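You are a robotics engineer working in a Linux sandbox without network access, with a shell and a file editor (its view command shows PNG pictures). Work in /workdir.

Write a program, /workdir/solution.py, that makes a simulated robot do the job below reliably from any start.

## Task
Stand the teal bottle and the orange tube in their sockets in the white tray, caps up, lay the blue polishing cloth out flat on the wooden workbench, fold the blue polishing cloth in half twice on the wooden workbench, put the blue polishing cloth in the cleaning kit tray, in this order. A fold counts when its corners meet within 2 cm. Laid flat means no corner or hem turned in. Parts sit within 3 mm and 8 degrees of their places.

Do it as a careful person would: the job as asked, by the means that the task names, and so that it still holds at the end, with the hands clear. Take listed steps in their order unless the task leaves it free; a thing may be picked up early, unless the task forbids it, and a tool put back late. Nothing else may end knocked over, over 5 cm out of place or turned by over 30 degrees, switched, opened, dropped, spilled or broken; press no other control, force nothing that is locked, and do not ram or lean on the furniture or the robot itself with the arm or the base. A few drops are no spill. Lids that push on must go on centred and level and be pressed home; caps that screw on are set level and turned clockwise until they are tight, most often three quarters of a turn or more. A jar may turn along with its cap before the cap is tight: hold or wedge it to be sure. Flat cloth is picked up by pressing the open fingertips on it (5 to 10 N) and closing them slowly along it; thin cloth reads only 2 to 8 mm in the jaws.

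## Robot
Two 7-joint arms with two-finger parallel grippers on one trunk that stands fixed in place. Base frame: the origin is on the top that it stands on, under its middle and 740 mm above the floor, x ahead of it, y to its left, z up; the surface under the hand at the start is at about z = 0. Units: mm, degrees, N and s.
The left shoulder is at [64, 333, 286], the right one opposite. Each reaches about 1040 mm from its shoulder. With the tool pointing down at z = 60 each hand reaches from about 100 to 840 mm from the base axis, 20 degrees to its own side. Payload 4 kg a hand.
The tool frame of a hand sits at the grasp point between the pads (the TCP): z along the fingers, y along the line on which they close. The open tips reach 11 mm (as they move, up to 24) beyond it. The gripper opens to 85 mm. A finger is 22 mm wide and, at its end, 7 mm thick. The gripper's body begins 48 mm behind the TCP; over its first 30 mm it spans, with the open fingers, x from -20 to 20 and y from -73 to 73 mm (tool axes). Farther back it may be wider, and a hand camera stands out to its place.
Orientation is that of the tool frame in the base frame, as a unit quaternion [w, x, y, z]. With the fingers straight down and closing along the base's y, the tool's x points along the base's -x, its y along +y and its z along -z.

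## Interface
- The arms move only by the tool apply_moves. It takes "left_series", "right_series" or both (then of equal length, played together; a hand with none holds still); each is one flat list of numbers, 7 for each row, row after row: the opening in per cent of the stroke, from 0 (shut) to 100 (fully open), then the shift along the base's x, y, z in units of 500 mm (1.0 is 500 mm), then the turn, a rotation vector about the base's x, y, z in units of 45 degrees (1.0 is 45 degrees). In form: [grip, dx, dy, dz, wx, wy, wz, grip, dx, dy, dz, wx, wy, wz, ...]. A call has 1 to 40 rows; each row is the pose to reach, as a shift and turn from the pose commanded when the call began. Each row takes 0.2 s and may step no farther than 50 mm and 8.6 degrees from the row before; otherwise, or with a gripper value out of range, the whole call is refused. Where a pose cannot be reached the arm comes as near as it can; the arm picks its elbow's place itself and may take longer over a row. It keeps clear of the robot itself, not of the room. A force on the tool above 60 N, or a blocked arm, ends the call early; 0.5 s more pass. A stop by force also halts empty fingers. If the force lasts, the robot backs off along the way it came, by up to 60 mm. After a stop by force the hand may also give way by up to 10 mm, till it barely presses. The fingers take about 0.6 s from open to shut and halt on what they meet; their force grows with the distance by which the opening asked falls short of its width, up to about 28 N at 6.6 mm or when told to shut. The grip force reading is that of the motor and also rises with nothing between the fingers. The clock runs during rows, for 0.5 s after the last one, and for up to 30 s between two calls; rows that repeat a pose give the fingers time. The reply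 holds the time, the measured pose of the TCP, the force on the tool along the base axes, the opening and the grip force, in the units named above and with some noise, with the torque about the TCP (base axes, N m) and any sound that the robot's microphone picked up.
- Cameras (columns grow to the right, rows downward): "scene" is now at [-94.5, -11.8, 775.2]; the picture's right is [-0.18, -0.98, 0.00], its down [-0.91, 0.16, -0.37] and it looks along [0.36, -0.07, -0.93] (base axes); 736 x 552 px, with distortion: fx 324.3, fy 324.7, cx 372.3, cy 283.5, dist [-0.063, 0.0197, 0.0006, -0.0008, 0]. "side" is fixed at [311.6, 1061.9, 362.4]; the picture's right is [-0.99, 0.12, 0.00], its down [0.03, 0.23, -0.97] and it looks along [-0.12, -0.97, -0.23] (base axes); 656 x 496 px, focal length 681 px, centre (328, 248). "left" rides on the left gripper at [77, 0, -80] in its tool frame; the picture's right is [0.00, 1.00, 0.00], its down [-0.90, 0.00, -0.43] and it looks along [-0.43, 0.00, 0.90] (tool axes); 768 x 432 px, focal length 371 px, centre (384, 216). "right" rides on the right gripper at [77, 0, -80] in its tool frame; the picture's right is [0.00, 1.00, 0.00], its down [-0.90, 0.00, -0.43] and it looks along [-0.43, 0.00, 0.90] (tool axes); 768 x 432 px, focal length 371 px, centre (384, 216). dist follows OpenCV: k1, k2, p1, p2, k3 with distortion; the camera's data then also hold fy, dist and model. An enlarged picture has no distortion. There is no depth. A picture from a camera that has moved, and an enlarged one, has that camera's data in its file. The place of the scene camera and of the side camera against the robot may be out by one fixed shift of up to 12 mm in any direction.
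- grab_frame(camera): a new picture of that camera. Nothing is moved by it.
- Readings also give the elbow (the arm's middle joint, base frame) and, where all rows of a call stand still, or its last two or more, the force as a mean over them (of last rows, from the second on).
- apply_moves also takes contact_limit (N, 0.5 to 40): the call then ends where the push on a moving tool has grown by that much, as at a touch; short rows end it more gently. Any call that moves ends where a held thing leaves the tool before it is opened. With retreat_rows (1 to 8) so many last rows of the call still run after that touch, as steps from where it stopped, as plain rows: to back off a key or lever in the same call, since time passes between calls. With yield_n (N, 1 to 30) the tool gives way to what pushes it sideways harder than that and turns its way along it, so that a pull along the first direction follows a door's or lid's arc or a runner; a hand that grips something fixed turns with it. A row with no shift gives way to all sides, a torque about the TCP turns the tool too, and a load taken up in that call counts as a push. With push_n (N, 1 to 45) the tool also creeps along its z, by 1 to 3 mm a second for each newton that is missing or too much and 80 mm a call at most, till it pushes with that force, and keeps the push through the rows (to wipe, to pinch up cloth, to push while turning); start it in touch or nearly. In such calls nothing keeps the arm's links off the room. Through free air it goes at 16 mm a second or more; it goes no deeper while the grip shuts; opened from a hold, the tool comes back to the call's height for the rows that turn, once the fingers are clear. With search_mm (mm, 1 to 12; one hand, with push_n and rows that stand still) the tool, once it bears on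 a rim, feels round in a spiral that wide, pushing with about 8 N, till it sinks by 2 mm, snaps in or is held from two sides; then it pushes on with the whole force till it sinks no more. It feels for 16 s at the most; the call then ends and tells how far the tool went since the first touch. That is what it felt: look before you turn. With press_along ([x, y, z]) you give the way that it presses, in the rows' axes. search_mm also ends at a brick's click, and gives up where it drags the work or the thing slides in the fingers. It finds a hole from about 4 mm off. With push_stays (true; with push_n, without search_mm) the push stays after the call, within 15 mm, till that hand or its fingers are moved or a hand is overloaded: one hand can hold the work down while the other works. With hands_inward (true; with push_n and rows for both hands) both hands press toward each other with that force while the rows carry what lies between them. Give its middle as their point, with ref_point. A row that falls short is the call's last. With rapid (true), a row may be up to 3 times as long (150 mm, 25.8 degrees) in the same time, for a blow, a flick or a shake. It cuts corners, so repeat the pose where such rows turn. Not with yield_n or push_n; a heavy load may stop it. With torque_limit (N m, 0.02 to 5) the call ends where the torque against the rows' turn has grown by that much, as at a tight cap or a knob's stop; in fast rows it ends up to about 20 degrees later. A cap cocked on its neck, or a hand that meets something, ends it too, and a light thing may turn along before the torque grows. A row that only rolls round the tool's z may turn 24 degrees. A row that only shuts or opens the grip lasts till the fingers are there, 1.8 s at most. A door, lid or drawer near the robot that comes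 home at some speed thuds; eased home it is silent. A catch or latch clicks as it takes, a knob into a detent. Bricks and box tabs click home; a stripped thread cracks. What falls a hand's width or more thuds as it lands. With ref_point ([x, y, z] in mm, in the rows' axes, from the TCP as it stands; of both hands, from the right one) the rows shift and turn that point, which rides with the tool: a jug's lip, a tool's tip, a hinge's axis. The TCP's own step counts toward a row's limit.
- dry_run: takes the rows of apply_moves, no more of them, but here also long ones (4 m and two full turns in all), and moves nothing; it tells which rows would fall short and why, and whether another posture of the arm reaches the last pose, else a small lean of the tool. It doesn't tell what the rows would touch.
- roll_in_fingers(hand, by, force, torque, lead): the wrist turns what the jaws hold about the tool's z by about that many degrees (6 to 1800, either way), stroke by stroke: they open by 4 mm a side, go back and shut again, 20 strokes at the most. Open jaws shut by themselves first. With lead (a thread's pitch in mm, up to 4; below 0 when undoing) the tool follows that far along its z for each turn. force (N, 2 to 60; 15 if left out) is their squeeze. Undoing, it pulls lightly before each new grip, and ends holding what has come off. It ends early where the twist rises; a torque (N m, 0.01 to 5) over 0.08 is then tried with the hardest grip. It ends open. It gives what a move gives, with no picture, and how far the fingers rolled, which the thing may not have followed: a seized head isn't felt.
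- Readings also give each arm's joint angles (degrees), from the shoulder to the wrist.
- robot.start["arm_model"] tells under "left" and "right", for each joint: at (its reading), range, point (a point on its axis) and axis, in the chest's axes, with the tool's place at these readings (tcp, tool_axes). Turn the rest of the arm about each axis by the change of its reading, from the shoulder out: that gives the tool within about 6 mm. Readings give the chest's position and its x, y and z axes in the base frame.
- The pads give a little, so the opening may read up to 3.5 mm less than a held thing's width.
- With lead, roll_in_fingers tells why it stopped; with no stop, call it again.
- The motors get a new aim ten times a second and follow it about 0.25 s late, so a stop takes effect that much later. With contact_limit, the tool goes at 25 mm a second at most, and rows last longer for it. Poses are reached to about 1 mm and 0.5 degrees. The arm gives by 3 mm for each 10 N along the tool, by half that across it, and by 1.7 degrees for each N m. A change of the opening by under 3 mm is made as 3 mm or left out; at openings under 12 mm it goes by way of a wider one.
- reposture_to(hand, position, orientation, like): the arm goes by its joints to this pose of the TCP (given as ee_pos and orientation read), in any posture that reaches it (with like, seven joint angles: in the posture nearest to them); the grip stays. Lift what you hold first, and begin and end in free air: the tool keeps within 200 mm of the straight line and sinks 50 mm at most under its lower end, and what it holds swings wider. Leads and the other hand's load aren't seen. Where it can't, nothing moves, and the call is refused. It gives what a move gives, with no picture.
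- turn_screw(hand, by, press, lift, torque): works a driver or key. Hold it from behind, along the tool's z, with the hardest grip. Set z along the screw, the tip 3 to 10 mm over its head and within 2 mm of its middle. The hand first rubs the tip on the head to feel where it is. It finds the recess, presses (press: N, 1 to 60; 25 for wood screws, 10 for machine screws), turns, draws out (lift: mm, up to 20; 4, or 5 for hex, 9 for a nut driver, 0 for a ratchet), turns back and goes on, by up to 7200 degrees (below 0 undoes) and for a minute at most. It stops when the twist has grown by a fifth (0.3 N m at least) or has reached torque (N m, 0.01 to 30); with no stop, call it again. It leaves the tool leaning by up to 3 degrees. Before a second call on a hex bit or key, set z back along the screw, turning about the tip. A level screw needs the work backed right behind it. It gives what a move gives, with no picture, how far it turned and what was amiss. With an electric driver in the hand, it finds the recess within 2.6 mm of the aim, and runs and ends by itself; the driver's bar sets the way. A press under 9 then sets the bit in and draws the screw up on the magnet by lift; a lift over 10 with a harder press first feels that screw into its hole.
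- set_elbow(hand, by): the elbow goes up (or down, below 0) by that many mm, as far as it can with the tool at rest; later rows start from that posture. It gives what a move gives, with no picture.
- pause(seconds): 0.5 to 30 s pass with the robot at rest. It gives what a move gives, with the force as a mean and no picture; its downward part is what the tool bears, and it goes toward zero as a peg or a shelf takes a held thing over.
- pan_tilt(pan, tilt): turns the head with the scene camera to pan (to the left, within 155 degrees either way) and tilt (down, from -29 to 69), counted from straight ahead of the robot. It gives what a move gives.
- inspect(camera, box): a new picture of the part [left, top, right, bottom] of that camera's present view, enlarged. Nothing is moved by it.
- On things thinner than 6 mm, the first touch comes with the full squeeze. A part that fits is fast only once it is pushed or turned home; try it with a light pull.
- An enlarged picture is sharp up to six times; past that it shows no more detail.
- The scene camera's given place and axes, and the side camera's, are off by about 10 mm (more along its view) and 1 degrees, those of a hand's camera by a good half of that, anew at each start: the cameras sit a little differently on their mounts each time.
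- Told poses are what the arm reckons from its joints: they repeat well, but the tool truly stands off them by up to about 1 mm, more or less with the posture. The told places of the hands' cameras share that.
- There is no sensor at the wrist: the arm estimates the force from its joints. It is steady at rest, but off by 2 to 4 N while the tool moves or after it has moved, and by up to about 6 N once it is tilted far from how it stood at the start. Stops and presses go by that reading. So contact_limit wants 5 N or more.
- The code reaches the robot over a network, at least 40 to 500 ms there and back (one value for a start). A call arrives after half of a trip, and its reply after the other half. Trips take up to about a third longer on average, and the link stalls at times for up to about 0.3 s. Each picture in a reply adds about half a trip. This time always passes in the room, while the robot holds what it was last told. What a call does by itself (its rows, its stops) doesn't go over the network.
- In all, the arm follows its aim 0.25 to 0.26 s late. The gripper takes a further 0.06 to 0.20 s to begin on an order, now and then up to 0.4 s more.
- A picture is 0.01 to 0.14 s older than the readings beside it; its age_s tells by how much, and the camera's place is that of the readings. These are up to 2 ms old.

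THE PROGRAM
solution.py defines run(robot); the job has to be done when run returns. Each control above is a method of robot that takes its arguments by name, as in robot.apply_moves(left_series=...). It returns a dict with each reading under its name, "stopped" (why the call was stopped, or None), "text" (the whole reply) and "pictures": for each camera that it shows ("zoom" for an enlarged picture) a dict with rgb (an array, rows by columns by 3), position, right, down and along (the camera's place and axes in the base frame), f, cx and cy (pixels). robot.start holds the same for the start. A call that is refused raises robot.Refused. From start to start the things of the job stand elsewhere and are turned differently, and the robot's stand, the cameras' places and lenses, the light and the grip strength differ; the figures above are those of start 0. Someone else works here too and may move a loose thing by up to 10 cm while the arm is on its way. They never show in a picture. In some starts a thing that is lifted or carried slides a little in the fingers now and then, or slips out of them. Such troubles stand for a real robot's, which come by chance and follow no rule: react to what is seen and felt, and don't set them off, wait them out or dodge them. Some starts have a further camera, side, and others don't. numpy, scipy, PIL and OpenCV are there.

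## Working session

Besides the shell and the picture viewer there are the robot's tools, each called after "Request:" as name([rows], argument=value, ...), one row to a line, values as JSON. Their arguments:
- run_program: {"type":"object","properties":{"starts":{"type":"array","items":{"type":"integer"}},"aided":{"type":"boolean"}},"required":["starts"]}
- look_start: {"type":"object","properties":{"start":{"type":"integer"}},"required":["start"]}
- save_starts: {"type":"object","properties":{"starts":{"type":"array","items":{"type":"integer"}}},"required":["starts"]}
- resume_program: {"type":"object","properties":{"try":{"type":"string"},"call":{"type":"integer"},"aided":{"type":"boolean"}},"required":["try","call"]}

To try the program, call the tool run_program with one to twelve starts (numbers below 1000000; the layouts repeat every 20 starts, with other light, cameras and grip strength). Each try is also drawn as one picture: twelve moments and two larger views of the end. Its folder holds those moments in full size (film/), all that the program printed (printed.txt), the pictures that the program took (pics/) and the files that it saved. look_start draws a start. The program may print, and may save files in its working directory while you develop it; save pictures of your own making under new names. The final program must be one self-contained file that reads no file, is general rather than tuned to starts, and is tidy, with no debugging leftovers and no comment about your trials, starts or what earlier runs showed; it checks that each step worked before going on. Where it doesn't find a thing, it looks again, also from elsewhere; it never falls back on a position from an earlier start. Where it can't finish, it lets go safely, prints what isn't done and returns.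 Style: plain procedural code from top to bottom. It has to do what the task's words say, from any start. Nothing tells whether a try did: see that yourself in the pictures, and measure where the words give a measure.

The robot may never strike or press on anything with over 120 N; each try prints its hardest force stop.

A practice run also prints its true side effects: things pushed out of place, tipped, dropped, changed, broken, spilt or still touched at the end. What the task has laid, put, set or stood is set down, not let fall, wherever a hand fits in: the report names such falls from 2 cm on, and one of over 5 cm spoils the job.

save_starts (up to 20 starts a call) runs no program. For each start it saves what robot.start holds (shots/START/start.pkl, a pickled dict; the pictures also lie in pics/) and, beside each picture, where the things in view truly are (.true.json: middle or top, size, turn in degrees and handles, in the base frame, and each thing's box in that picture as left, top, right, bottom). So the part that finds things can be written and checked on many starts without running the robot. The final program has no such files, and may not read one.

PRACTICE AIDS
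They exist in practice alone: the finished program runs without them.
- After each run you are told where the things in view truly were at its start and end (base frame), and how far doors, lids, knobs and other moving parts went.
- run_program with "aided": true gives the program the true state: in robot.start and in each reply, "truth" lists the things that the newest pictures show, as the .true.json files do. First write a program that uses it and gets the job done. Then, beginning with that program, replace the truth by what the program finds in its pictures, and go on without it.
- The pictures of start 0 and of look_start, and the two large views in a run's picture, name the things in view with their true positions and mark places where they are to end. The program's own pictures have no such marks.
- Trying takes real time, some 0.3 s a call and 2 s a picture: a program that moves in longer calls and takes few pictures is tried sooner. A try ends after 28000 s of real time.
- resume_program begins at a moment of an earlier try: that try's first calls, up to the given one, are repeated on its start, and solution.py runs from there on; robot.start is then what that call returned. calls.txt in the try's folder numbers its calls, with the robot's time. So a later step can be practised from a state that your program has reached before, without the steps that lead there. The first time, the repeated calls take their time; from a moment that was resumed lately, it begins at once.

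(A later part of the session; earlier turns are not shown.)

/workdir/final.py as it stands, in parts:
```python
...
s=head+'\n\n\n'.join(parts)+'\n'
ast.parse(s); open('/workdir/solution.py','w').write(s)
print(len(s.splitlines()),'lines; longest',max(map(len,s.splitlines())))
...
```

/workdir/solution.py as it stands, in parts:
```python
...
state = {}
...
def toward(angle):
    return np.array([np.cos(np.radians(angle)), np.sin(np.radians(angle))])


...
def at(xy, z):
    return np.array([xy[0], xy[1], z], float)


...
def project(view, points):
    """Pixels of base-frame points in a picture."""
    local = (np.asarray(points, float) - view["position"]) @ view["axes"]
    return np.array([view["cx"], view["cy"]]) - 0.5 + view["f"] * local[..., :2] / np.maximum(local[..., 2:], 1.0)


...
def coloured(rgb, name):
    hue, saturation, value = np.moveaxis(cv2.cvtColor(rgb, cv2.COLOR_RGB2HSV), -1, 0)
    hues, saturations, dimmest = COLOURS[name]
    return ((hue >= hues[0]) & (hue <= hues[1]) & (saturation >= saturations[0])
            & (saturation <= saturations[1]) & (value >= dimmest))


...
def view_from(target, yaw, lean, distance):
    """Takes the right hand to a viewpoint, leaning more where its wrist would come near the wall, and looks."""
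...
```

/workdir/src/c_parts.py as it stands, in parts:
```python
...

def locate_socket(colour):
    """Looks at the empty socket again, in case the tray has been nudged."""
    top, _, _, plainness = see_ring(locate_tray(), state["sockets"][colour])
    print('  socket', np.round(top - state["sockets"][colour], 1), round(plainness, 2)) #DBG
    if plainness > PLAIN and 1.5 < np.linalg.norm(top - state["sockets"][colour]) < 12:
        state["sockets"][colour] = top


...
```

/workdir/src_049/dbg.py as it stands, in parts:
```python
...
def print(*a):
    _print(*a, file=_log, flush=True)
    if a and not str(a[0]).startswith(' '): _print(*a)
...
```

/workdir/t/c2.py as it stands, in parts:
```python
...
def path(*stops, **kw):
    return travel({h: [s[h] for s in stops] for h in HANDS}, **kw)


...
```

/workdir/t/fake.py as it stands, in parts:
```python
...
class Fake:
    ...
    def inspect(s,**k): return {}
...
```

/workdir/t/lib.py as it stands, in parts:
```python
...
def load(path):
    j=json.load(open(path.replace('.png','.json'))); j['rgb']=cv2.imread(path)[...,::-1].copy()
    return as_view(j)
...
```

View /tmp/m.png

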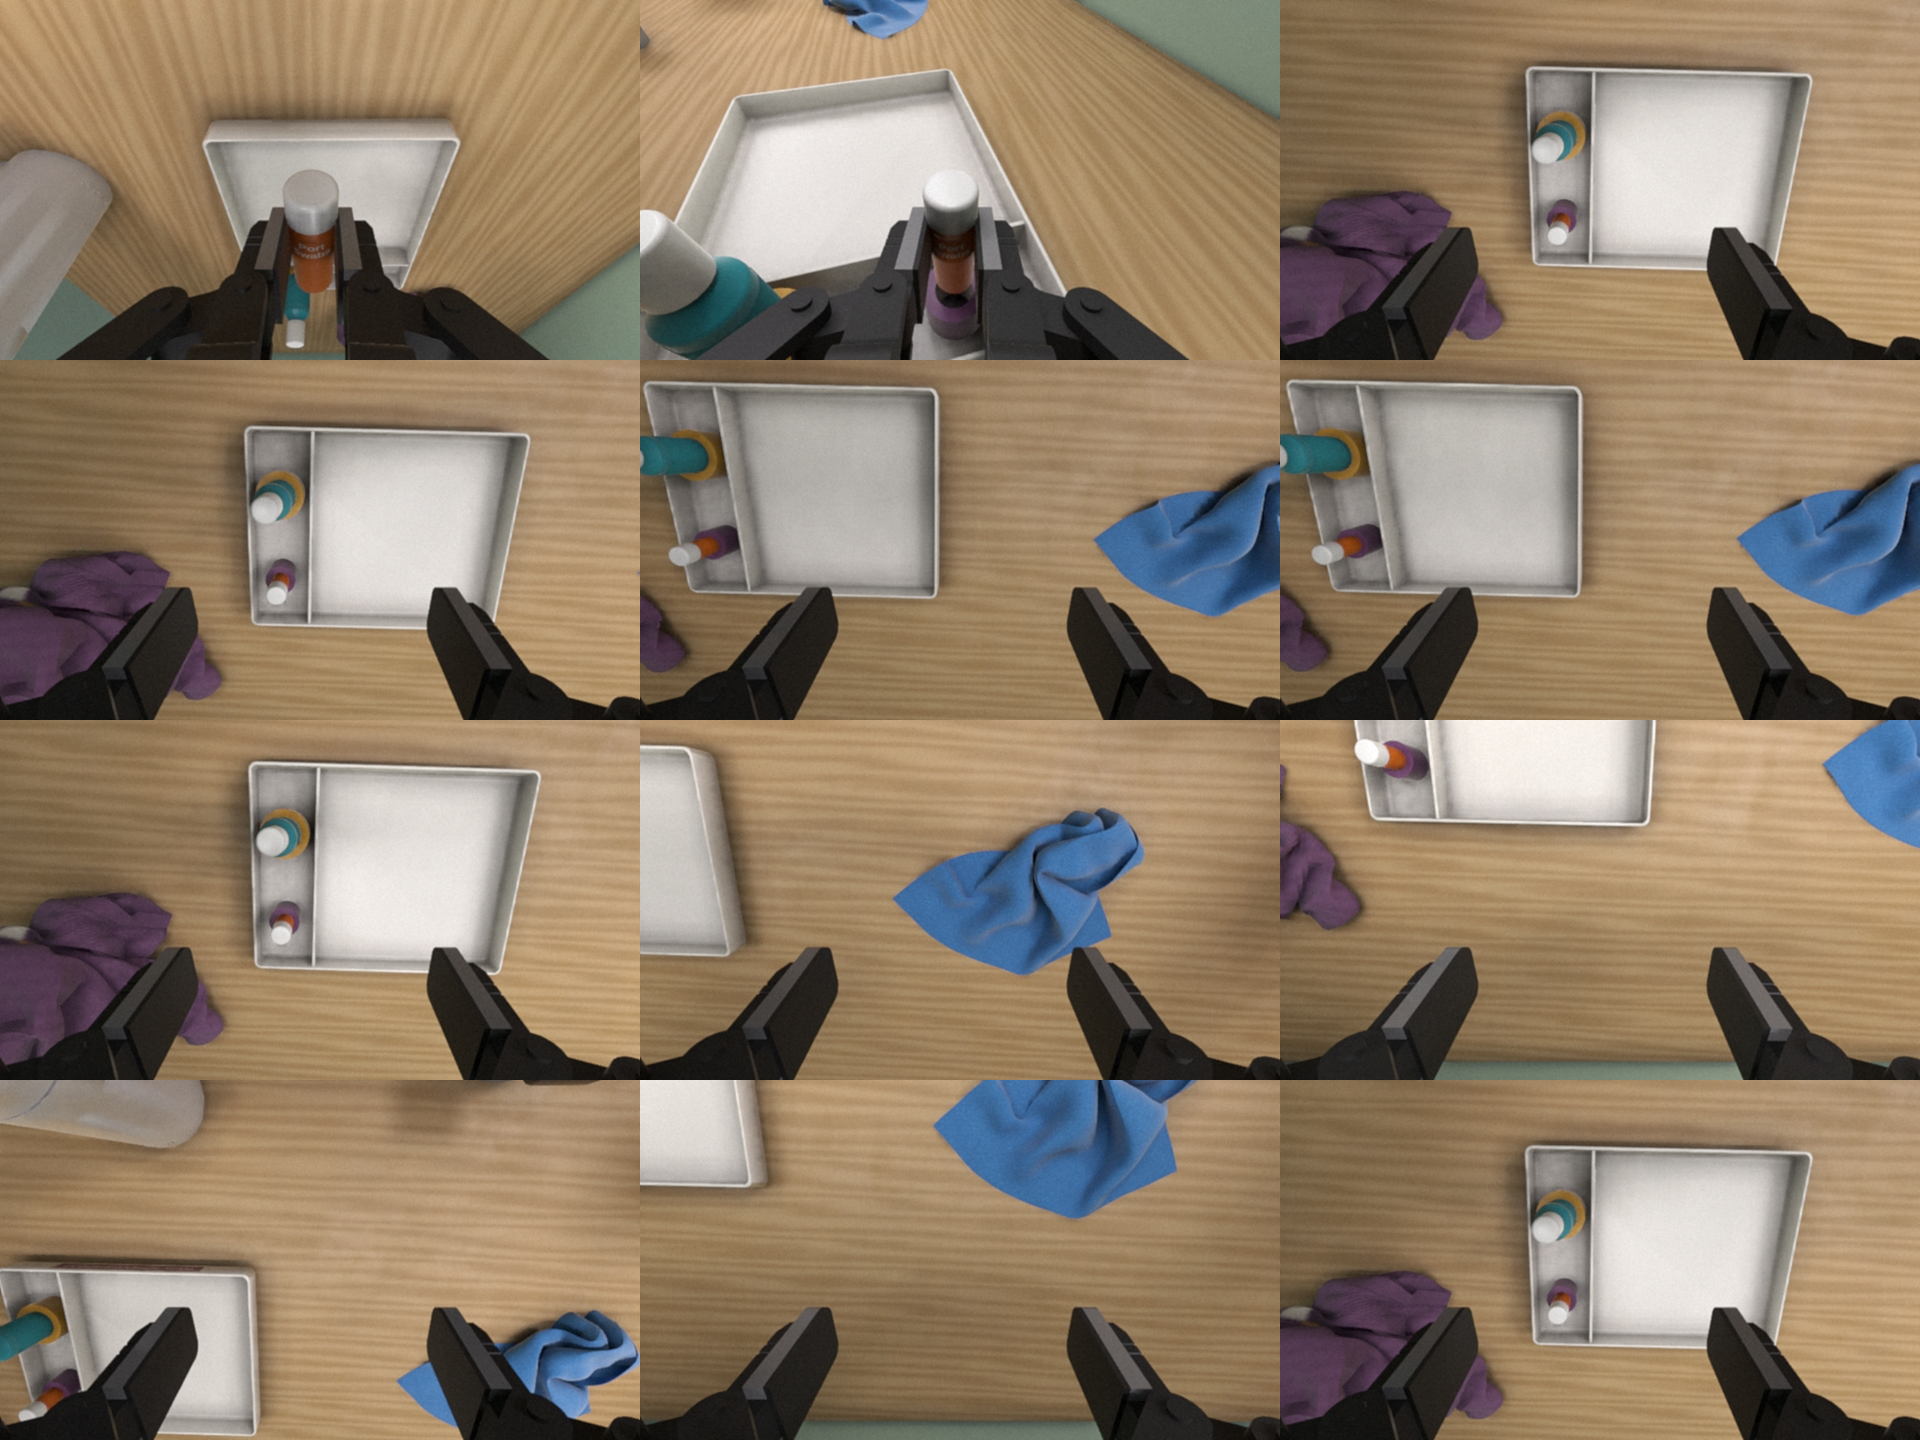

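```bash
cd /workdir; grep -n "def search" -A28 src/*.py; grep -n "def view_from" -A22 src/*.py; grep -n "def coloured" -A18 src/*.py; grep -n "stands(" src/*.py; cat runs/049_start216/pics/086_right.json; sed -n 165,207p src/c_parts.py
```

```text
src/b_sight.py:94:def search(see, first):
src/b_sight.py-95-    """Looks over the bench with the right hand until something is seen."""
src/b_sight.py-96-    places = [(380, -230), (360, -450), (380, 0), (520, -300), (330, -660), (220, -170), (520, -50)]
src/b_sight.py-97-    for place in [first] + places:
src/b_sight.py-98-        try:
src/b_sight.py-99-            found = see(view_from(at(place, 0), 0, -10, 350))
src/b_sight.py-100-        except Trouble:
src/b_sight.py-101-            continue
src/b_sight.py-102-        if found is not None:
src/b_sight.py-103-            return found
src/b_sight.py-104-    return None
src/b_sight.py-105-
src/b_sight.py-106-
src/b_sight.py-107-# ------------------------------------------------------------ tray, sockets
src/b_sight.py-108-
src/b_sight.py-109-def see_tray(view):
src/b_sight.py-110-    """The white tray's rectangle, at the height of its rim, and the coloured rings in it, widest first."""
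src/b_sight.py-111-    rgb, cells = overhead(view, view["position"] + 300 * view["axes"][:, 2], 420, 30, 1.0)
src/b_sight.py-112-    for white in patches(coloured(rgb, "white"), 9000):
src/b_sight.py-113-        inside = hull(white)
src/b_sight.py-114-        middle, axis, length, width = rectangle(cells[inside])
src/b_sight.py-115-        if 240 < length < 310 and 180 < width < 250:
src/b_sight.py-116-            rings = patches(morph(coloured(rgb, "bright") & morph(inside, cv2.MORPH_ERODE, 11), cv2.MORPH_OPEN, 3), 300)
src/b_sight.py-117-            rings = [cells[hull(ring)] for ring in rings]
src/b_sight.py-118-            rings = [ring.mean(0) for ring in rings if rectangle(ring)[2] < 75 and rectangle(ring)[3] > 22]
src/b_sight.py-119-            return dict(middle=middle, axis=axis, length=length, width=width, rings=rings, view=view)
src/b_sight.py-120-    return None
src/b_sight.py-121-
src/b_sight.py-122-
src/b_sight.py:84:def view_from(target, yaw, lean, distance):
src/b_sight.py-85-    """Takes the right hand to a viewpoint, leaning more where its wrist would come near the wall, and looks."""
src/b_sight.py-86-    for more in range(0, 50, 5):
src/b_sight.py-87-        p, r = viewpoint(target, yaw, lean + more, distance)
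src/b_sight.py-88-        if (p - WRIST * r[:, 2])[0] < state["wall"] - WALL_MARGIN - 20:
src/b_sight.py-89-            break
src/b_sight.py-90-    swing({"right": (p, r, STROKE)})
src/b_sight.py-91-    return look()
src/b_sight.py-92-
src/b_sight.py-93-
src/b_sight.py-94-def search(see, first):
src/b_sight.py-95-    """Looks over the bench with the right hand until something is seen."""
src/b_sight.py-96-    places = [(380, -230), (360, -450), (380, 0), (520, -300), (330, -660), (220, -170), (520, -50)]
src/b_sight.py-97-    for place in [first] + places:
src/b_sight.py-98-        try:
src/b_sight.py-99-            found = see(view_from(at(place, 0), 0, -10, 350))
src/b_sight.py-100-        except Trouble:
src/b_sight.py-101-            continue
src/b_sight.py-102-        if found is not None:
src/b_sight.py-103-            return found
src/b_sight.py-104-    return None
src/b_sight.py-105-
src/b_sight.py-106-
src/b_sight.py:49:def coloured(rgb, name):
src/b_sight.py-50-    hue, saturation, value = np.moveaxis(cv2.cvtColor(rgb, cv2.COLOR_RGB2HSV), -1, 0)
src/b_sight.py-51-    hues, saturations, dimmest = COLOURS[name]
src/b_sight.py-52-    return ((hue >= hues[0]) & (hue <= hues[1]) & (saturation >= saturations[0])
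src/b_sight.py-53-            & (saturation <= saturations[1]) & (value >= dimmest))
src/b_sight.py-54-
src/b_sight.py-55-
src/b_sight.py-56-def patches(mask, least):
src/b_sight.py-57-    """The connected parts of a mask with at least that many cells, largest first."""
src/b_sight.py-58-    count, labels, stats, _ = cv2.connectedComponentsWithStats(mask.astype(np.uint8))
src/b_sight.py-59-    order = sorted(range(1, count), key=lambda i: -stats[i, cv2.CC_STAT_AREA])
src/b_sight.py-60-    return [labels == i for i in order if stats[i, cv2.CC_STAT_AREA] >= least]
src/b_sight.py-61-
src/b_sight.py-62-
src/b_sight.py-63-def morph(mask, operation, size):
src/b_sight.py-64-    kernel = cv2.getStructuringElement(cv2.MORPH_ELLIPSE, (size, size))
src/b_sight.py-65-    return cv2.morphologyEx(mask.astype(np.uint8), operation, kernel) > 0
src/b_sight.py-66-
src/b_sight.py-67-
src/c_parts.py:208:def stands(view, colour):
src/c_parts.py:251:                if stands(locate_tray(), colour):
src/c_parts.py:256:    if colour not in state["parts"] or not stands(locate_tray(), colour):
src/e_job.py:64:        standing = [colour for colour in PARTS if stands(view, colour)]
{"position": [245.7, -445.1, 336.0], "right": [0.0009, 1.0, -0.003], "down": [0.9651, -0.0001, 0.2618], "along": [0.2618, -0.0031, -0.9651], "f": 370.8, "cx": 384.0, "cy": 216.0, "age_s": 0.039}    beside = state["tray"]["middle"] + 185 * state["tray"]["axis"]
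    return sorted((beside + ahead * AHEAD for ahead in (115, 50, -20)), key=free_space, reverse=True)[:2]


def lay_aside(grip):
    """Lays the held part down beside the tray, its cap ahead or as nearly so as the arm allows, and lets go of it."""
    poses = (grip_on(dict(grip, middle=place, axis=toward(angle), floor=0.0), grip["lean"], grip["turned"])["lying"]
             for angle in (0, 40, -40, 80, -80) for place in spare_places(grip))
    p, r = next((lying for lying in poses if within_reach(*lying)), grip["lying"])
    travel({"right": [raised(leg("right", pose("right")[0]))]})
    swing({"right": leg("right", p + 45 * UP, r)})
    lower_to(p, r)
    set_fingers(["right"], 2 * grip["radius"] + 18)
    travel({"right": [raised(leg("right", p))]})


def upright_pose(grip, foot):
    """The hand's pose that stands the held part with its foot at that place, reaching in over the tray's end."""
    r = attitude(heading(state["tray"]["axis"]) - 195, grip["lean"] - 90)
    return foot + UP * grip["height"] - grip["beyond"] * r[:, 2], r


def seat_part(grip, socket):
    """Carries the held part over its socket, turns it upright and lowers it in, or else lays it down again."""
    seated, r = upright_pose(grip, at(socket, FLOOR))
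    over = leg("right", *upright_pose(grip, socket + 12 * UP))
    check_grip(grip)
    swing({"right": raised(over)}, {"right": [leg("right", seated, r)]})
    travel({"right": [over]})
    check_grip(grip)
    lower_to(seated - 3 * UP, r)
    if pose("right")[0][2] > seated[2] + 6:
        play({"right": [(*pose("right"), 0)] * 2}, push_n=10, search_mm=7, press_along=[0, 0, -1])
        print('searched', state['now']['text'][-300:]) #DBG
    print('left', np.round(pose("right")[0] - seated, 1)) #DBG
    if pose("right")[0][2] > seated[2] + 13:
        lay_aside(grip)
        raise Trouble("the part did not go into its socket")
    set_fingers(["right"], 2 * grip["radius"] + 18)
    back = leg("right", pose("right")[0] - 45 * r[:, 2] + UP * 10)
    travel({"right": [back, raised(back)]})
```

```bash
cd /workdir; sed -n 55,75p src/e_job.py
python3 - <<'E'
import re
p='src/c_parts.py'; s=open(p).read()
a=s.index('def stands(view, colour):'); b=s.index('def locate_socket')
s=s[:a]+'''def shows_upright(view, colour, socket):
    """Whether the picture shows the part upright in a socket at that place: its colour above the ring, and its white cap."""
    part = state["parts"][colour]
    round_it = socket[:2] + part["radius"] * toward(np.arange(0, 360, 20)).T
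    body = project(view, [at(xy, z) for xy in round_it for z in (socket[2] + 4, part["length"])])
    cap = project(view, [at((xy + 2 * socket[:2]) / 3, part["length"] + 14) for xy in round_it])
    shares = []
    for pixels, name in ((body, colour), (cap, "white")):
        area = cv2.fillConvexPoly(np.zeros(view["rgb"].shape[:2], np.uint8), cv2.convexHull(pixels.astype(np.int32)), 1)
        shares.append(coloured(view["rgb"], name)[area > 0].sum() / max(1, area.sum()))
    print('stands', colour, np.round(shares, 2)) #DBG
    return shares[0] > 0.05 and shares[1] > 0.4


def stands(view, colour):
    """Whether the part stands in its socket; in doubt the hand looks again from the side, where the cap hides less of it."""
    socket = state["sockets"][colour]
    if shows_upright(view, colour, socket):
        return True
    view = view_from(at(socket[:2] + 130 * state["tray"]["axis"], 0), 0, -10, 350)
    return any(shows_upright(view, colour, socket + at(off, 0)) for off in [np.zeros(2), *(6 * toward(np.arange(0, 360, 60)).T)])


'''+s[b:]
open(p,'w').write(s)
E
python3 final.py
cat > /tmp/t.py <<'E'
import sys,json,numpy as np
sys.path.insert(0,'/workdir')
import solution as S, cv2
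from PIL import Image
import inspect
print(inspect.getsource(S.look))
S.state["parts"]={"orange":dict(radius=10,length=60),"teal":dict(radius=17,length=90)}
E
python3 /tmp/t.py; grep -n "length" src/c_parts.py | head -20; grep -h "part\b.*length\|  part\|found" runs/048_*/printed.txt | head -10; grep -h "mount" runs/048_*/printed.txt | head
```

```text
        lower_elbows()
        survey_tray()
        for colour in PARTS:
            stand_part(colour)
            standing.append(colour)
            state["lying"].pop(colour, None)
        do_cloth()
        dbg_finish() #DBG
        view = locate_tray()
        standing = [colour for colour in PARTS if stands(view, colour)]
    except Trouble as trouble:
        print(f"Stopping here: {trouble}")
        withdraw()
    undone = [f"stand the {colour} {name} in its socket" for colour, name in PARTS.items() if colour not in standing]
    undone += CLOTH_STEPS[state["stage"]:]
    print("Not done: " + "; ".join(undone) if undone else "The job is done.")
1432 lines; longest 129
def look():
    return as_view(call("grab_frame", camera="right")["pictures"]["right"])

4:    """The middle, radius and length of a lying part's coloured body, and the way to its white cap if that shows."""
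18:        middle, axis, length, width = rectangle(body)
24:        strip = (end * along > length / 2 + 1) & (end * along < length / 2 + 9)
29:    return dict(colour=colour, middle=middle, axis=axis, radius=width / 2, length=length, floor=floor, capped=max(caps) > 0.3)
53:    radius, height = part["radius"], max(40.0, 0.62 * part["length"]) if lean else part["length"] / 2
54:    spot = at(part["middle"] + (height - part["length"] / 2) * part["axis"], part["floor"] + radius)
74:    along = part["middle"] + np.outer(np.linspace(-0.35, 0.2, 20) * part["length"], part["axis"])
212:    body = project(view, [at(xy, z) for xy in round_it for z in (socket[2] + 4, part["length"])])
213:    cap = project(view, [at((xy + 2 * socket[:2]) / 3, part["length"] + 14) for xy in round_it])
```

```bash
cd /workdir; grep -n "def as_view" -A10 src/*.py; grep -h -i "orange\|teal" runs/048_*/printed.txt | head -12
cat > /tmp/t.py <<'E'
import sys,json,re,numpy as np
sys.path.insert(0,'/workdir')
src=open('/workdir/solution.py').read().replace("    return shares[0] > 0.05 and","    print(np.round(shares,2),end=' ')\n    return shares[0] > 0.05 and")
S={}; exec(src,S)
from PIL import Image
S['state'].setdefault('mount',np.zeros(6))
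for L in (55,62):
  S['state']["parts"]={"orange":dict(radius=10,length=L)}
  for n in ('086','088','096','092','112'):
    j=json.load(open(f'/workdir/runs/049_start216/pics/{n}_right.json')); j['rgb']=np.array(Image.open(f'/workdir/runs/049_start216/pics/{n}_right.png').convert('RGB'))
    v=S['as_view'](j); print(L,n,end=' ')
    for off in ((0,0),(6,0),(-6,0),(0,6),(0,-6)):
        S['shows_upright'](v,'orange',np.array([382.+off[0],-485+off[1],32]))
    print()
E
python3 /tmp/t.py; ls runs/049_start357/pics | tail -12; cat runs/049_start357/printed.txt; ls runs/049_start357
```

```text
src/b_sight.py:28:def as_view(picture):
src/b_sight.py-29-    """A picture of the right camera with its colour cast and the known error of its mount taken out."""
src/b_sight.py-30-    told = (np.array(picture["position"], float), np.array([picture[k] for k in ("right", "down", "along")]).T)
src/b_sight.py-31-    view = remounted(dict(picture, told=told, rgb=picture["rgb"].astype(np.float32) / 255), state["mount"])
src/b_sight.py-32-    if "gain" not in state:
src/b_sight.py-33-        bench = overhead(view, (400, 0), 300, 0, 4)[0].reshape(-1, 3)
src/b_sight.py-34-        state["gain"] = WOOD / np.median(bench[(bench[:, 0] > 0.15) & (bench[:, 0] > 1.15 * bench[:, 2])], 0)
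src/b_sight.py-35-    view["rgb"] *= state["gain"]
src/b_sight.py-36-    return view
src/b_sight.py-37-
src/b_sight.py-38-
Standing the teal part: the part has been moved
Standing the teal part: the part has been moved
Standing the teal part: stopped in row 5 (right hand): the held thing left the tool; the commanded pose is now the measured one
Standing the teal part: stopped in row 6 (right hand): the held thing left the tool; the commanded pose is now the measured one
Standing the teal part: stopped (right hand): the held thing left the tool; the commanded pose is now the measured one
Standing the teal part: stopped (right hand): the held thing left the tool; the commanded pose is now the measured one
Standing the orange part: stopped (right hand): the held thing left the tool; the commanded pose is now the measured one
Stopping here: the orange part does not stand in its socket
Not done: stand the orange tube in its socket; lay the cloth out flat; fold the cloth in half; fold it in half again; put it in the tray
Standing the teal part: stopped in row 4 (right hand): the held thing left the tool; the commanded pose is now the measured one
Standing the teal part: stopped (right hand): the held thing left the tool; the commanded pose is now the measured one
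Standing the teal part: stopped (right hand): the held thing left the tool; the commanded pose is now the measured one
55 086 [0.03 1.  ] [0. 1.] [0.16 1.  ] [0.03 1.  ] [0. 1.] 
55 088 [0.03 1.  ] [0. 1.] [0.16 1.  ] [0.03 1.  ] [0. 1.] 
55 096 [0.01 1.  ] [0. 1.] [0.14 1.  ] [0.02 1.  ] [0. 1.] 
55 092 [0.21 0.64] [0.09 0.  ] [0.35 1.  ] [0.24 0.96] [0.14 0.12] 
55 112 [0.02 1.  ] [0. 1.] [0.17 1.  ] [0.03 1.  ] [0. 1.] 
62 086 [0.02 1.  ] [0.   0.74] [0.14 1.  ] [0.03 1.  ] [0. 1.] 
62 088 [0.02 1.  ] [0.   0.56] [0.14 1.  ] [0.03 1.  ] [0. 1.] 
62 096 [0.01 1.  ] [0. 1.] [0.12 1.  ] [0.02 1.  ] [0. 1.] 
62 092 [0.17 0.  ] [0.07 0.  ] [0.28 0.24] [0.2  0.22] [0.11 0.  ] 
62 112 [0.02 1.  ] [0.   0.82] [0.15 1.  ] [0.03 1.  ] [0. 1.] 
144_right.json
144_right.png
145_right.json
145_right.png
149_right.json
149_right.png
154_right.json
154_right.png
177_right.json
177_right.png
180_right.json
180_right.png
The job is done.
calls.txt
film
film.png
pics
printed.txt
solution.py
```

```bash
cd /workdir; python3 -c "
from PIL import Image
import glob
W=Image.new('RGB',(4*480,4*270))
for r,s in enumerate((357,202,213,163)):
  fs=sorted(glob.glob(f'runs/049_start{s}/pics/*.png'))[-6:]
  print(fs)
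  fs=[f for f in fs][-5:-1]
  for i,f in enumerate(fs): W.paste(Image.open(f).resize((480,270)),(i*480,r*270))
W.save('/tmp/m.png')"; sed -n 1,52p src/e_job.py
```

```text
['runs/049_start357/pics/144_right.png', 'runs/049_start357/pics/145_right.png', 'runs/049_start357/pics/149_right.png', 'runs/049_start357/pics/154_right.png', 'runs/049_start357/pics/177_right.png', 'runs/049_start357/pics/180_right.png']
['runs/049_start202/pics/155_right.png', 'runs/049_start202/pics/156_right.png', 'runs/049_start202/pics/160_right.png', 'runs/049_start202/pics/166_right.png', 'runs/049_start202/pics/192_right.png', 'runs/049_start202/pics/195_right.png']
['runs/049_start213/pics/280_right.png', 'runs/049_start213/pics/281_right.png', 'runs/049_start213/pics/285_right.png', 'runs/049_start213/pics/290_right.png', 'runs/049_start213/pics/311_right.png', 'runs/049_start213/pics/314_right.png']
['runs/049_start163/pics/155_right.png', 'runs/049_start163/pics/156_right.png', 'runs/049_start163/pics/160_right.png', 'runs/049_start163/pics/166_right.png', 'runs/049_start163/pics/183_right.png', 'runs/049_start163/pics/186_right.png']


# ----------------------------------------------------------------- the job

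def settle_cloth():
    """Whether the cloth lies folded within the tray's large compartment; it is slid off a wall that it rides up."""
    for tries_left in (2, 1, 0):
        outline = see_cloth(view_from(at(compartment(), 0), -90, -25, 300), 8)
        if outline is None:
            break
        print('reach %d' % np.abs(in_tray_axes(outline - compartment())).max()) #DBG
        if np.abs(in_tray_axes(outline - compartment())).max() < 102:
            return shape_of(outline) == "quarters"
        shift = compartment() - rectangle(outline)[0]
        if not tries_left or np.linalg.norm(shift) > 80:
            break
        slide_in(shift)
    return False


def do_cloth():
    """Takes the cloth on from shape to shape; from the start again where a step has not given its shape."""
    actions = [spread, fold_once, fold_again, put_away]
    place = np.array([380.0, work_middle()])
    for _ in range(20):
        outline = overview(place)
        if clear_of_tray(outline) < 10:
            break
        seen = SHAPES.index(shape_of(outline))
        if _: dbg_report(SHAPES[min(state["stage"] + 1, 3)], False) #DBG
        sound = seen <= state["stage"] + 1 and not (SHAPES[seen] == "quarters" and rucked(outline))
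        stage = state["stage"] = seen if sound else 0
        action = actions[stage]
        try:
            place = action(outline)
        except Trouble as trouble:
            print(f"While trying to {CLOTH_STEPS[stage]}: {trouble}")
            withdraw()
            place = rectangle(outline)[0]
        if action is put_away and settle_cloth():
            state["stage"] += 1
            return
    raise Trouble("the cloth is not lying folded in the tray")


def run(robot):
    start = robot.start
    state.clear()
    state.update(robot=robot, now=start, model=start["arm_model"], chest=np.array(start["chest position"], float),
                 opening=dict.fromkeys(HANDS, STROKE), mount=np.zeros(6), wall=715.0, parts={}, lying={},
                 stage=0, nips=0)
    as_view(start["pictures"]["right"])
```

View /tmp/m.png

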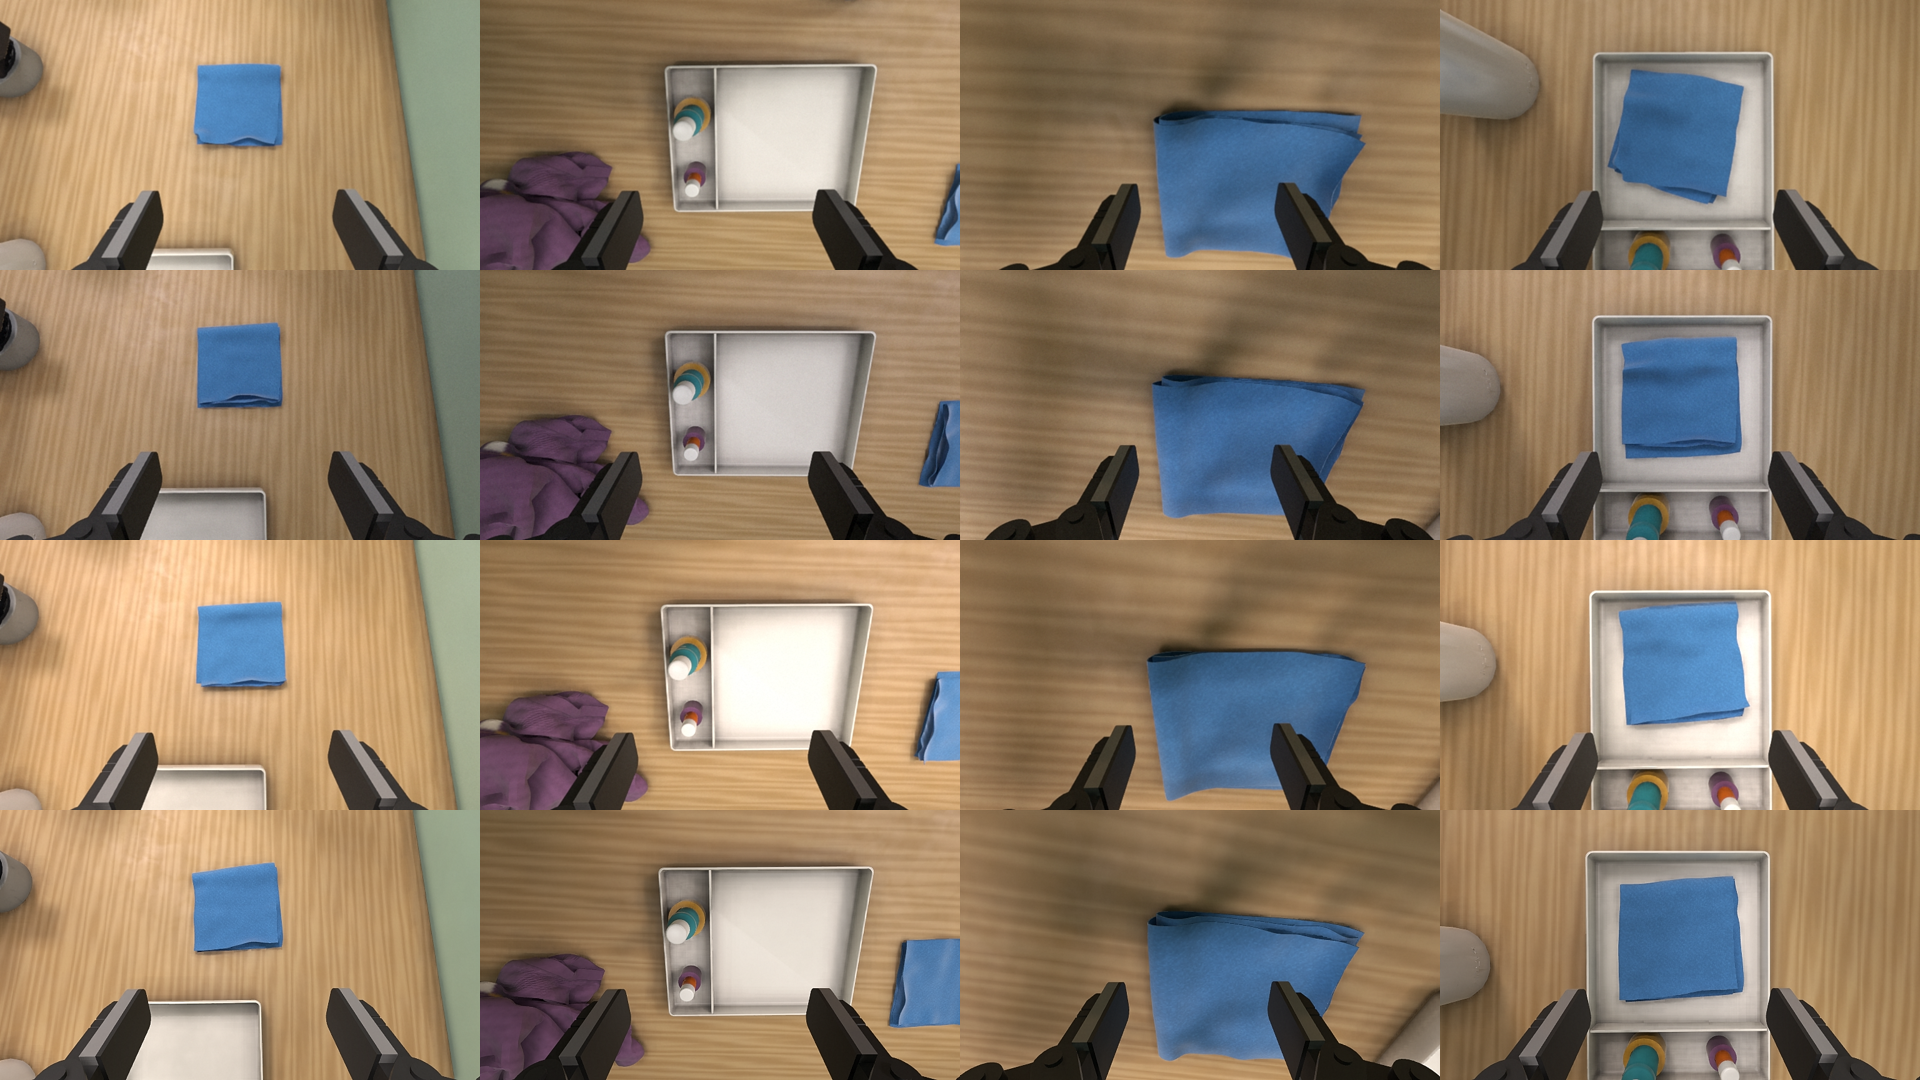

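```bash
cd /workdir; grep -n "def fold_again" -B2 -A45 src/d_cloth.py; grep -n "def fold_over" -A40 src/d_cloth.py; grep -h "quarters\|halves" runs/048_*/printed.txt | cut -c1-220 | head -50
```

```text
335-
336-
337:def fold_again(outline):
338-    """Takes the strip's left end at both its corners, turns it over onto the right end and smooths it."""
339-    far_left, near_left, near_right, far_right = quadrilateral(outline)
340-    way = unit(far_right - far_left)
341-    out = toward(heading(way) + 90)
342-    axes = facing(out)
343-    edges = {"right": outermost(outline, far_left, -way, out) - 22 * out}
344-    apart = max(92.0, (edges["right"] - near_left) @ out - 20)
345-    edges["left"] = near_left + ((edges["right"] - near_left) @ out - apart) * out
346-    ends = {"right": outermost(outline, far_right, way, out) - 22 * out + 3 * way}
347-    ends["left"] = near_right + ((ends["right"] - near_right) @ out - apart) * out
348-    print('  apart %d' % apart) #DBG
349-    depths = {"right": NIP_DEPTHS[state["nips"]], "left": 41}
350-    travel({"right": [leg("right", at(edges["right"] + 220 * way, 170), attitude(-150))],
351-            "left": [leg("left", at(edges["left"] - 100 * way - 25 * out, 150), attitude(10))]})
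352-    nip(outline, edges, way, depths, axes)
353-    if wedged(["right"], 5.5) and state["nips"] < len(NIP_DEPTHS) - 1:
354-        state["nips"] += 1
355-        let_go(axes, 0 * way, 30)
356-        smooth(edges, axes, -way)
357-        raise Trouble("the fingers did not clamp the lower layer")
358-
359-    def hold(hand, share, z, turned):
360-        first = edges[hand] + (depths[hand] - 2) * way
361-        last = ends[hand] - (depths[hand] + {"right": 2, "left": -3}[hand]) * way
362-        r = tipped(axes[hand], way, turned * {"right": 55, "left": 31}[hand])
363-        return tip_leg(hand, at(first + share * (last - first), z), r)
364-
365-    path = ((0.04, 30, 0), (0.2, 68, 0.1), (0.45, 84, 0.45), (0.7, 72, 0.8), (0.9, 42, 0.93), (1, 21, 1))
366-    travel({hand: [hold(hand, *point) for point in path] for hand in HANDS}, 125.0)
367-    dbg_report(' Qheld') #DBG
368-    set_fingers(HANDS, 24)
369-    travel({hand: [leg(hand, pose(hand)[0] + at(25 * way, 6)), leg(hand, pose(hand)[0] + at(45 * way, 30)),
370-                   tip_leg(hand, at(ends[hand] - 40 * way, 70), axes[hand])] for hand in HANDS}, 110.0)
371-    dbg_report(' Qlaid') #DBG
372-    return finish_fold(ends, way)
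373-
374-
375-def put_away(outline):
376-    """Pinches up all layers along the last crease, carries the cloth hanging and draws it out flat in the tray."""
377-    locate_tray()
378-    far_left, near_left, _, _ = quadrilateral(outline)
379-    out = unit(far_left - near_left)
380-    lead, way = toward(heading(out) + 90), state["tray"]["axis"]
381-    far, near = outermost(outline, far_left, lead, out), outermost(outline, near_left, lead, -out)
382-    apart, width = max(98.0, (far - near) @ out - 48), 70
quarters x 11 0 -3 3 y -3 0 -11 -6 z 12 1 1 10 = 16 / 19 t268
quarters x -17 0 -1 -8 y -17 0 -8 -12 z 13 1 1 8 = 24 / 26 t305
quarters x -1 0 0 -6 y -5 0 -6 -8 z 13 1 1 4 = 10 / 13 t279
quarters x -5 0 -1 -3 y -15 0 -9 -20 z 15 1 1 6 = 20 / 21 t275
quarters x 4 0 -3 2 y -12 0 -9 -17 z 15 1 1 8 = 17 / 18 t549
quarters x 4 0 -1 0 y 2 0 -9 2 z 17 1 1 15 = 12 / 20 t264
quarters x -2 0 -1 -5 y -7 0 -10 -6 z 13 1 1 5 = 10 / 14 t265
quarters x 4 0 0 1 y -2 0 -11 -2 z 14 1 1 12 = 11 / 16 t263
quarters x 18 0 12 13 y -12 0 -23 -15 z 17 0 1 7 = 25 / 27 t253
quarters x -2 0 2 -5 y -7 0 -11 -11 z 13 1 1 4 = 12 / 14 t479
```

```bash
cd /workdir; grep -n "def dbg_report" -A22 src/*.py | cut -c1-200; grep -h "Qheld\|Qlaid\|quarters\|halves\|half" runs/048_*/printed.txt | cut -c1-160 | head -50; python3 -c "
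from PIL import Image
import glob
W=Image.new('RGB',(5*380,2*380))
for r,s in enumerate((357,202,213,163,205,207,210,214,218)):
  fs=sorted(glob.glob(f'runs/049_start{s}/pics/*.png'))[-5]
  W.paste(Image.open(fs).crop((285,75,475,265)).resize((380,380),Image.LANCZOS),(r%5*380,r//5*380))
W.save('/tmp/m.png')"
```

```text
src/dbg.py:21:def dbg_report(name, fresh=True):
src/dbg.py-22-    if 'true' not in state or (name in V.get('skip', ())): return
src/dbg.py-23-    if fresh and name not in ('in tray',): look()
src/dbg.py-24-    C = state['true']; D = C[:, None] - C[None]
src/dbg.py-25-    if name == 'flat': print(name, I(C), 'sides', I([np.linalg.norm(C[i] - C[i - 1]) for i in range(4)]), 'open', state['open'], 'top', state['top'])
src/dbg.py-26-    elif name.startswith('half'): print(name, 'L', I(C[3] - C[0]), 'R', I(C[2] - C[1]), 'at', I(C[0, :2]), I(C[1, :2]))
src/dbg.py-27-    else: print(name, 'x', I(C[:, 0] - C[1, 0]), 'y', I(C[:, 1] - C[1, 1]), 'z', I(C[:, 2]), '= %d / %d' % (np.linalg.norm(D[..., :2], axis=-1).max(), np.linalg.norm(D, axis=-1).max()), 
src/dbg.py-28-
src/dbg.py-29-
src/dbg.py-30-def dbg_pinched():
src/dbg.py-31-    if 'true' not in state: return
src/dbg.py-32-    look(); C = state['true']; l, r = tip_of('left'), tip_of('right')
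src/dbg.py-33-    d = lambda c, t: abs(c[0] - t[0])
src/dbg.py-34-    print('pinched far-near L %d (%d %d) R %d (%d %d)' % (d(C[3], l) - d(C[0], l), d(C[3], l), d(C[0], l), d(C[2], r) - d(C[1], r), d(C[2], r), d(C[1], r)))
src/dbg.py-35-
src/dbg.py-36-
src/dbg.py-37-def dbg_hang():
src/dbg.py-38-    if 'true' not in state: return
src/dbg.py-39-    call('grab_frame', camera='scene')
src/dbg.py-40-    dbg_report('Thang')
src/dbg.py-41-
src/dbg.py-42-
src/dbg.py-43-def zoom(view, point, half):
quarters x 11 0 -3 3 y -3 0 -11 -6 z 12 1 1 10 = 16 / 19 t268
quarters x -17 0 -1 -8 y -17 0 -8 -12 z 13 1 1 8 = 24 / 26 t305
quarters x -1 0 0 -6 y -5 0 -6 -8 z 13 1 1 4 = 10 / 13 t279
quarters x -5 0 -1 -3 y -15 0 -9 -20 z 15 1 1 6 = 20 / 21 t275
Not done: stand the orange tube in its socket; lay the cloth out flat; fold the cloth in half; fold it in half again; put it in the tray
quarters x 4 0 -3 2 y -12 0 -9 -17 z 15 1 1 8 = 17 / 18 t549
quarters x 4 0 -1 0 y 2 0 -9 2 z 17 1 1 15 = 12 / 20 t264
quarters x -2 0 -1 -5 y -7 0 -10 -6 z 13 1 1 5 = 10 / 14 t265
quarters x 4 0 0 1 y -2 0 -11 -2 z 14 1 1 12 = 11 / 16 t263
quarters x 18 0 12 13 y -12 0 -23 -15 z 17 0 1 7 = 25 / 27 t253
quarters x -2 0 2 -5 y -7 0 -11 -11 z 13 1 1 4 = 12 / 14 t479
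Not done: stand the orange tube in its socket; lay the cloth out flat; fold the cloth in half; fold it in half again; put it in the tray
```

View /tmp/m.png

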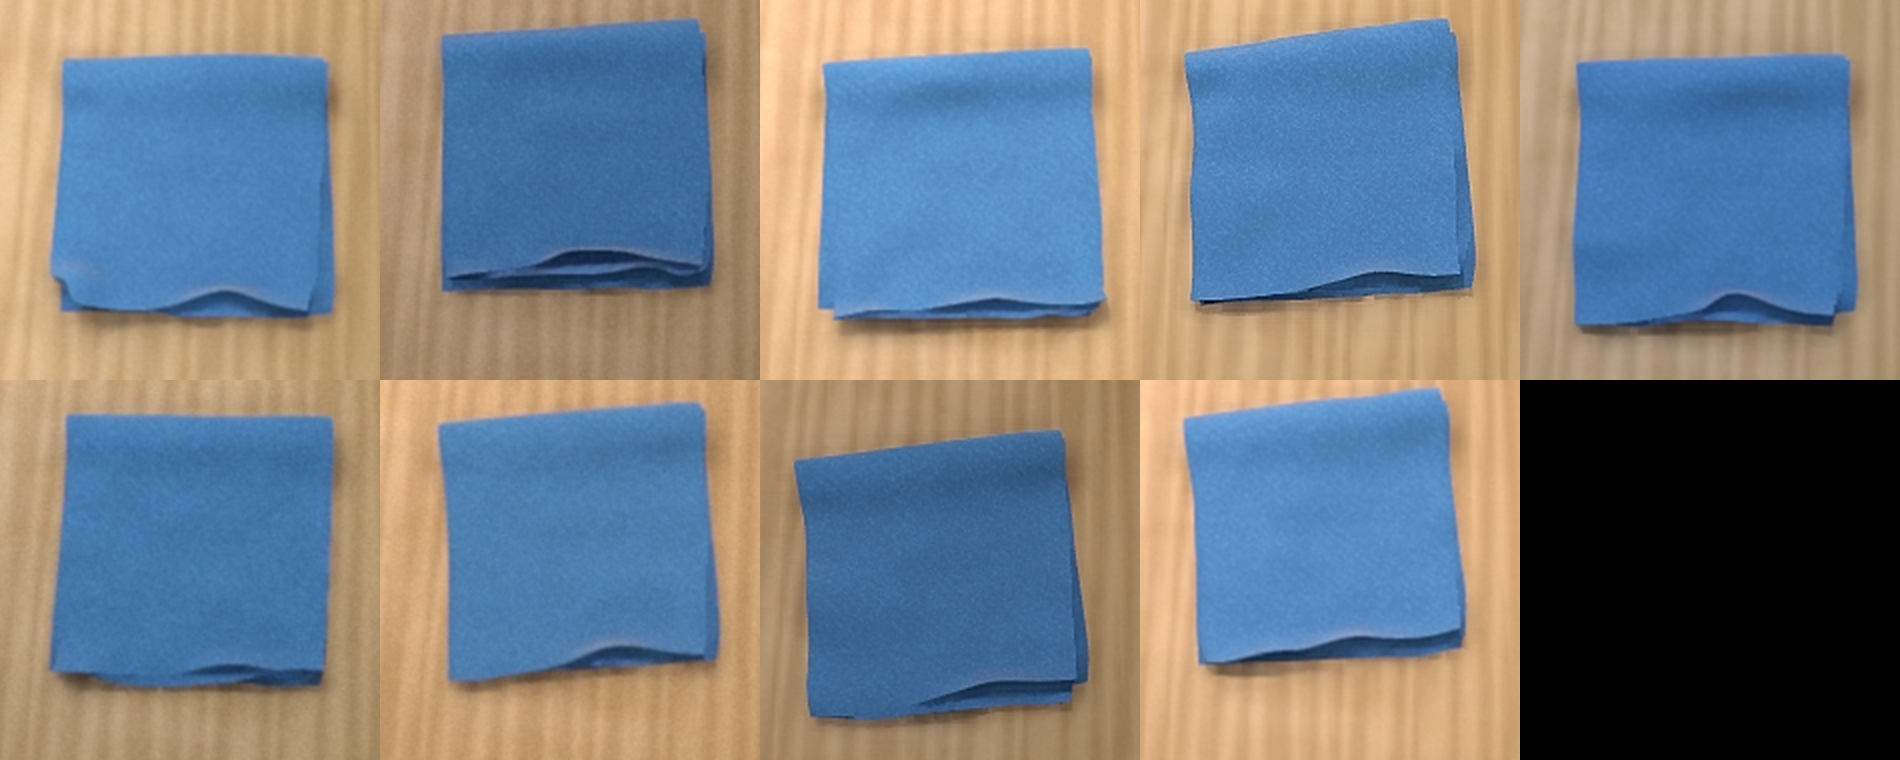

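```bash
cd /tmp; cat > /tmp/t.py <<'E'
import json,numpy as np
S={}; exec(open('/workdir/solution.py').read(),S)
from PIL import Image
S['state'].update(mount=np.zeros(6),parts={"orange":dict(radius=10,length=56)},sockets={"orange":np.array([384.,-488,32])},tray=dict(axis=np.array([0.,1])))
def V(n):
    j=json.load(open(f'/workdir/runs/049_start216/pics/{n}_right.json')); j['rgb']=np.array(Image.open(f'/workdir/runs/049_start216/pics/{n}_right.png').convert('RGB'))
    return S['as_view'](j)
S['view_from']=lambda *a:(print('second look',a),V('092'))[1]
print(S['stands'](V('086'),'orange'))
import glob
for f in sorted(glob.glob('/workdir/runs/049_start216/pics/0[0-2]*_right.json'))[:9]:
    n=f.split('/')[-1][:3]; S['view_from']=lambda *a:V(n)
    try: print(n,'empty ->',S['stands'](V(n),'orange'))
    except Exception as e: print(n,repr(e))
E
python3 /tmp/t.py; grep -c "DBG\|dbg" /workdir/solution.py; cp /workdir/solution.py /workdir/sol_050.py; diff /workdir/sol_049.py /workdir/solution.py
```

```text
second look (array([ 384., -358.,    0.]), 0, -10, 350)
True
000 empty -> False
012 empty -> False
014 empty -> False
017 empty -> False
019 empty -> False
025 empty -> False
027 empty -> False
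0
886,888c886,888
< def stands(view, colour):
<     """Whether the picture shows the part upright in its socket: its colour above the ring, and its white cap."""
<     part, socket = state["parts"][colour], state["sockets"][colour]
---
> def shows_upright(view, colour, socket):
>     """Whether the picture shows the part upright in a socket at that place: its colour above the ring, and its white cap."""
>     part = state["parts"][colour]
896a897,905
> 
> 
> def stands(view, colour):
>     """Whether the part stands in its socket; in doubt the hand looks again from the side, where the cap hides less of it."""
>     socket = state["sockets"][colour]
>     if shows_upright(view, colour, socket):
>         return True
>     view = view_from(at(socket[:2] + 130 * state["tray"]["axis"], 0), 0, -10, 350)
>     return any(shows_upright(view, colour, socket + at(off, 0)) for off in [np.zeros(2), *(6 * toward(np.arange(0, 360, 60)).T)])
```

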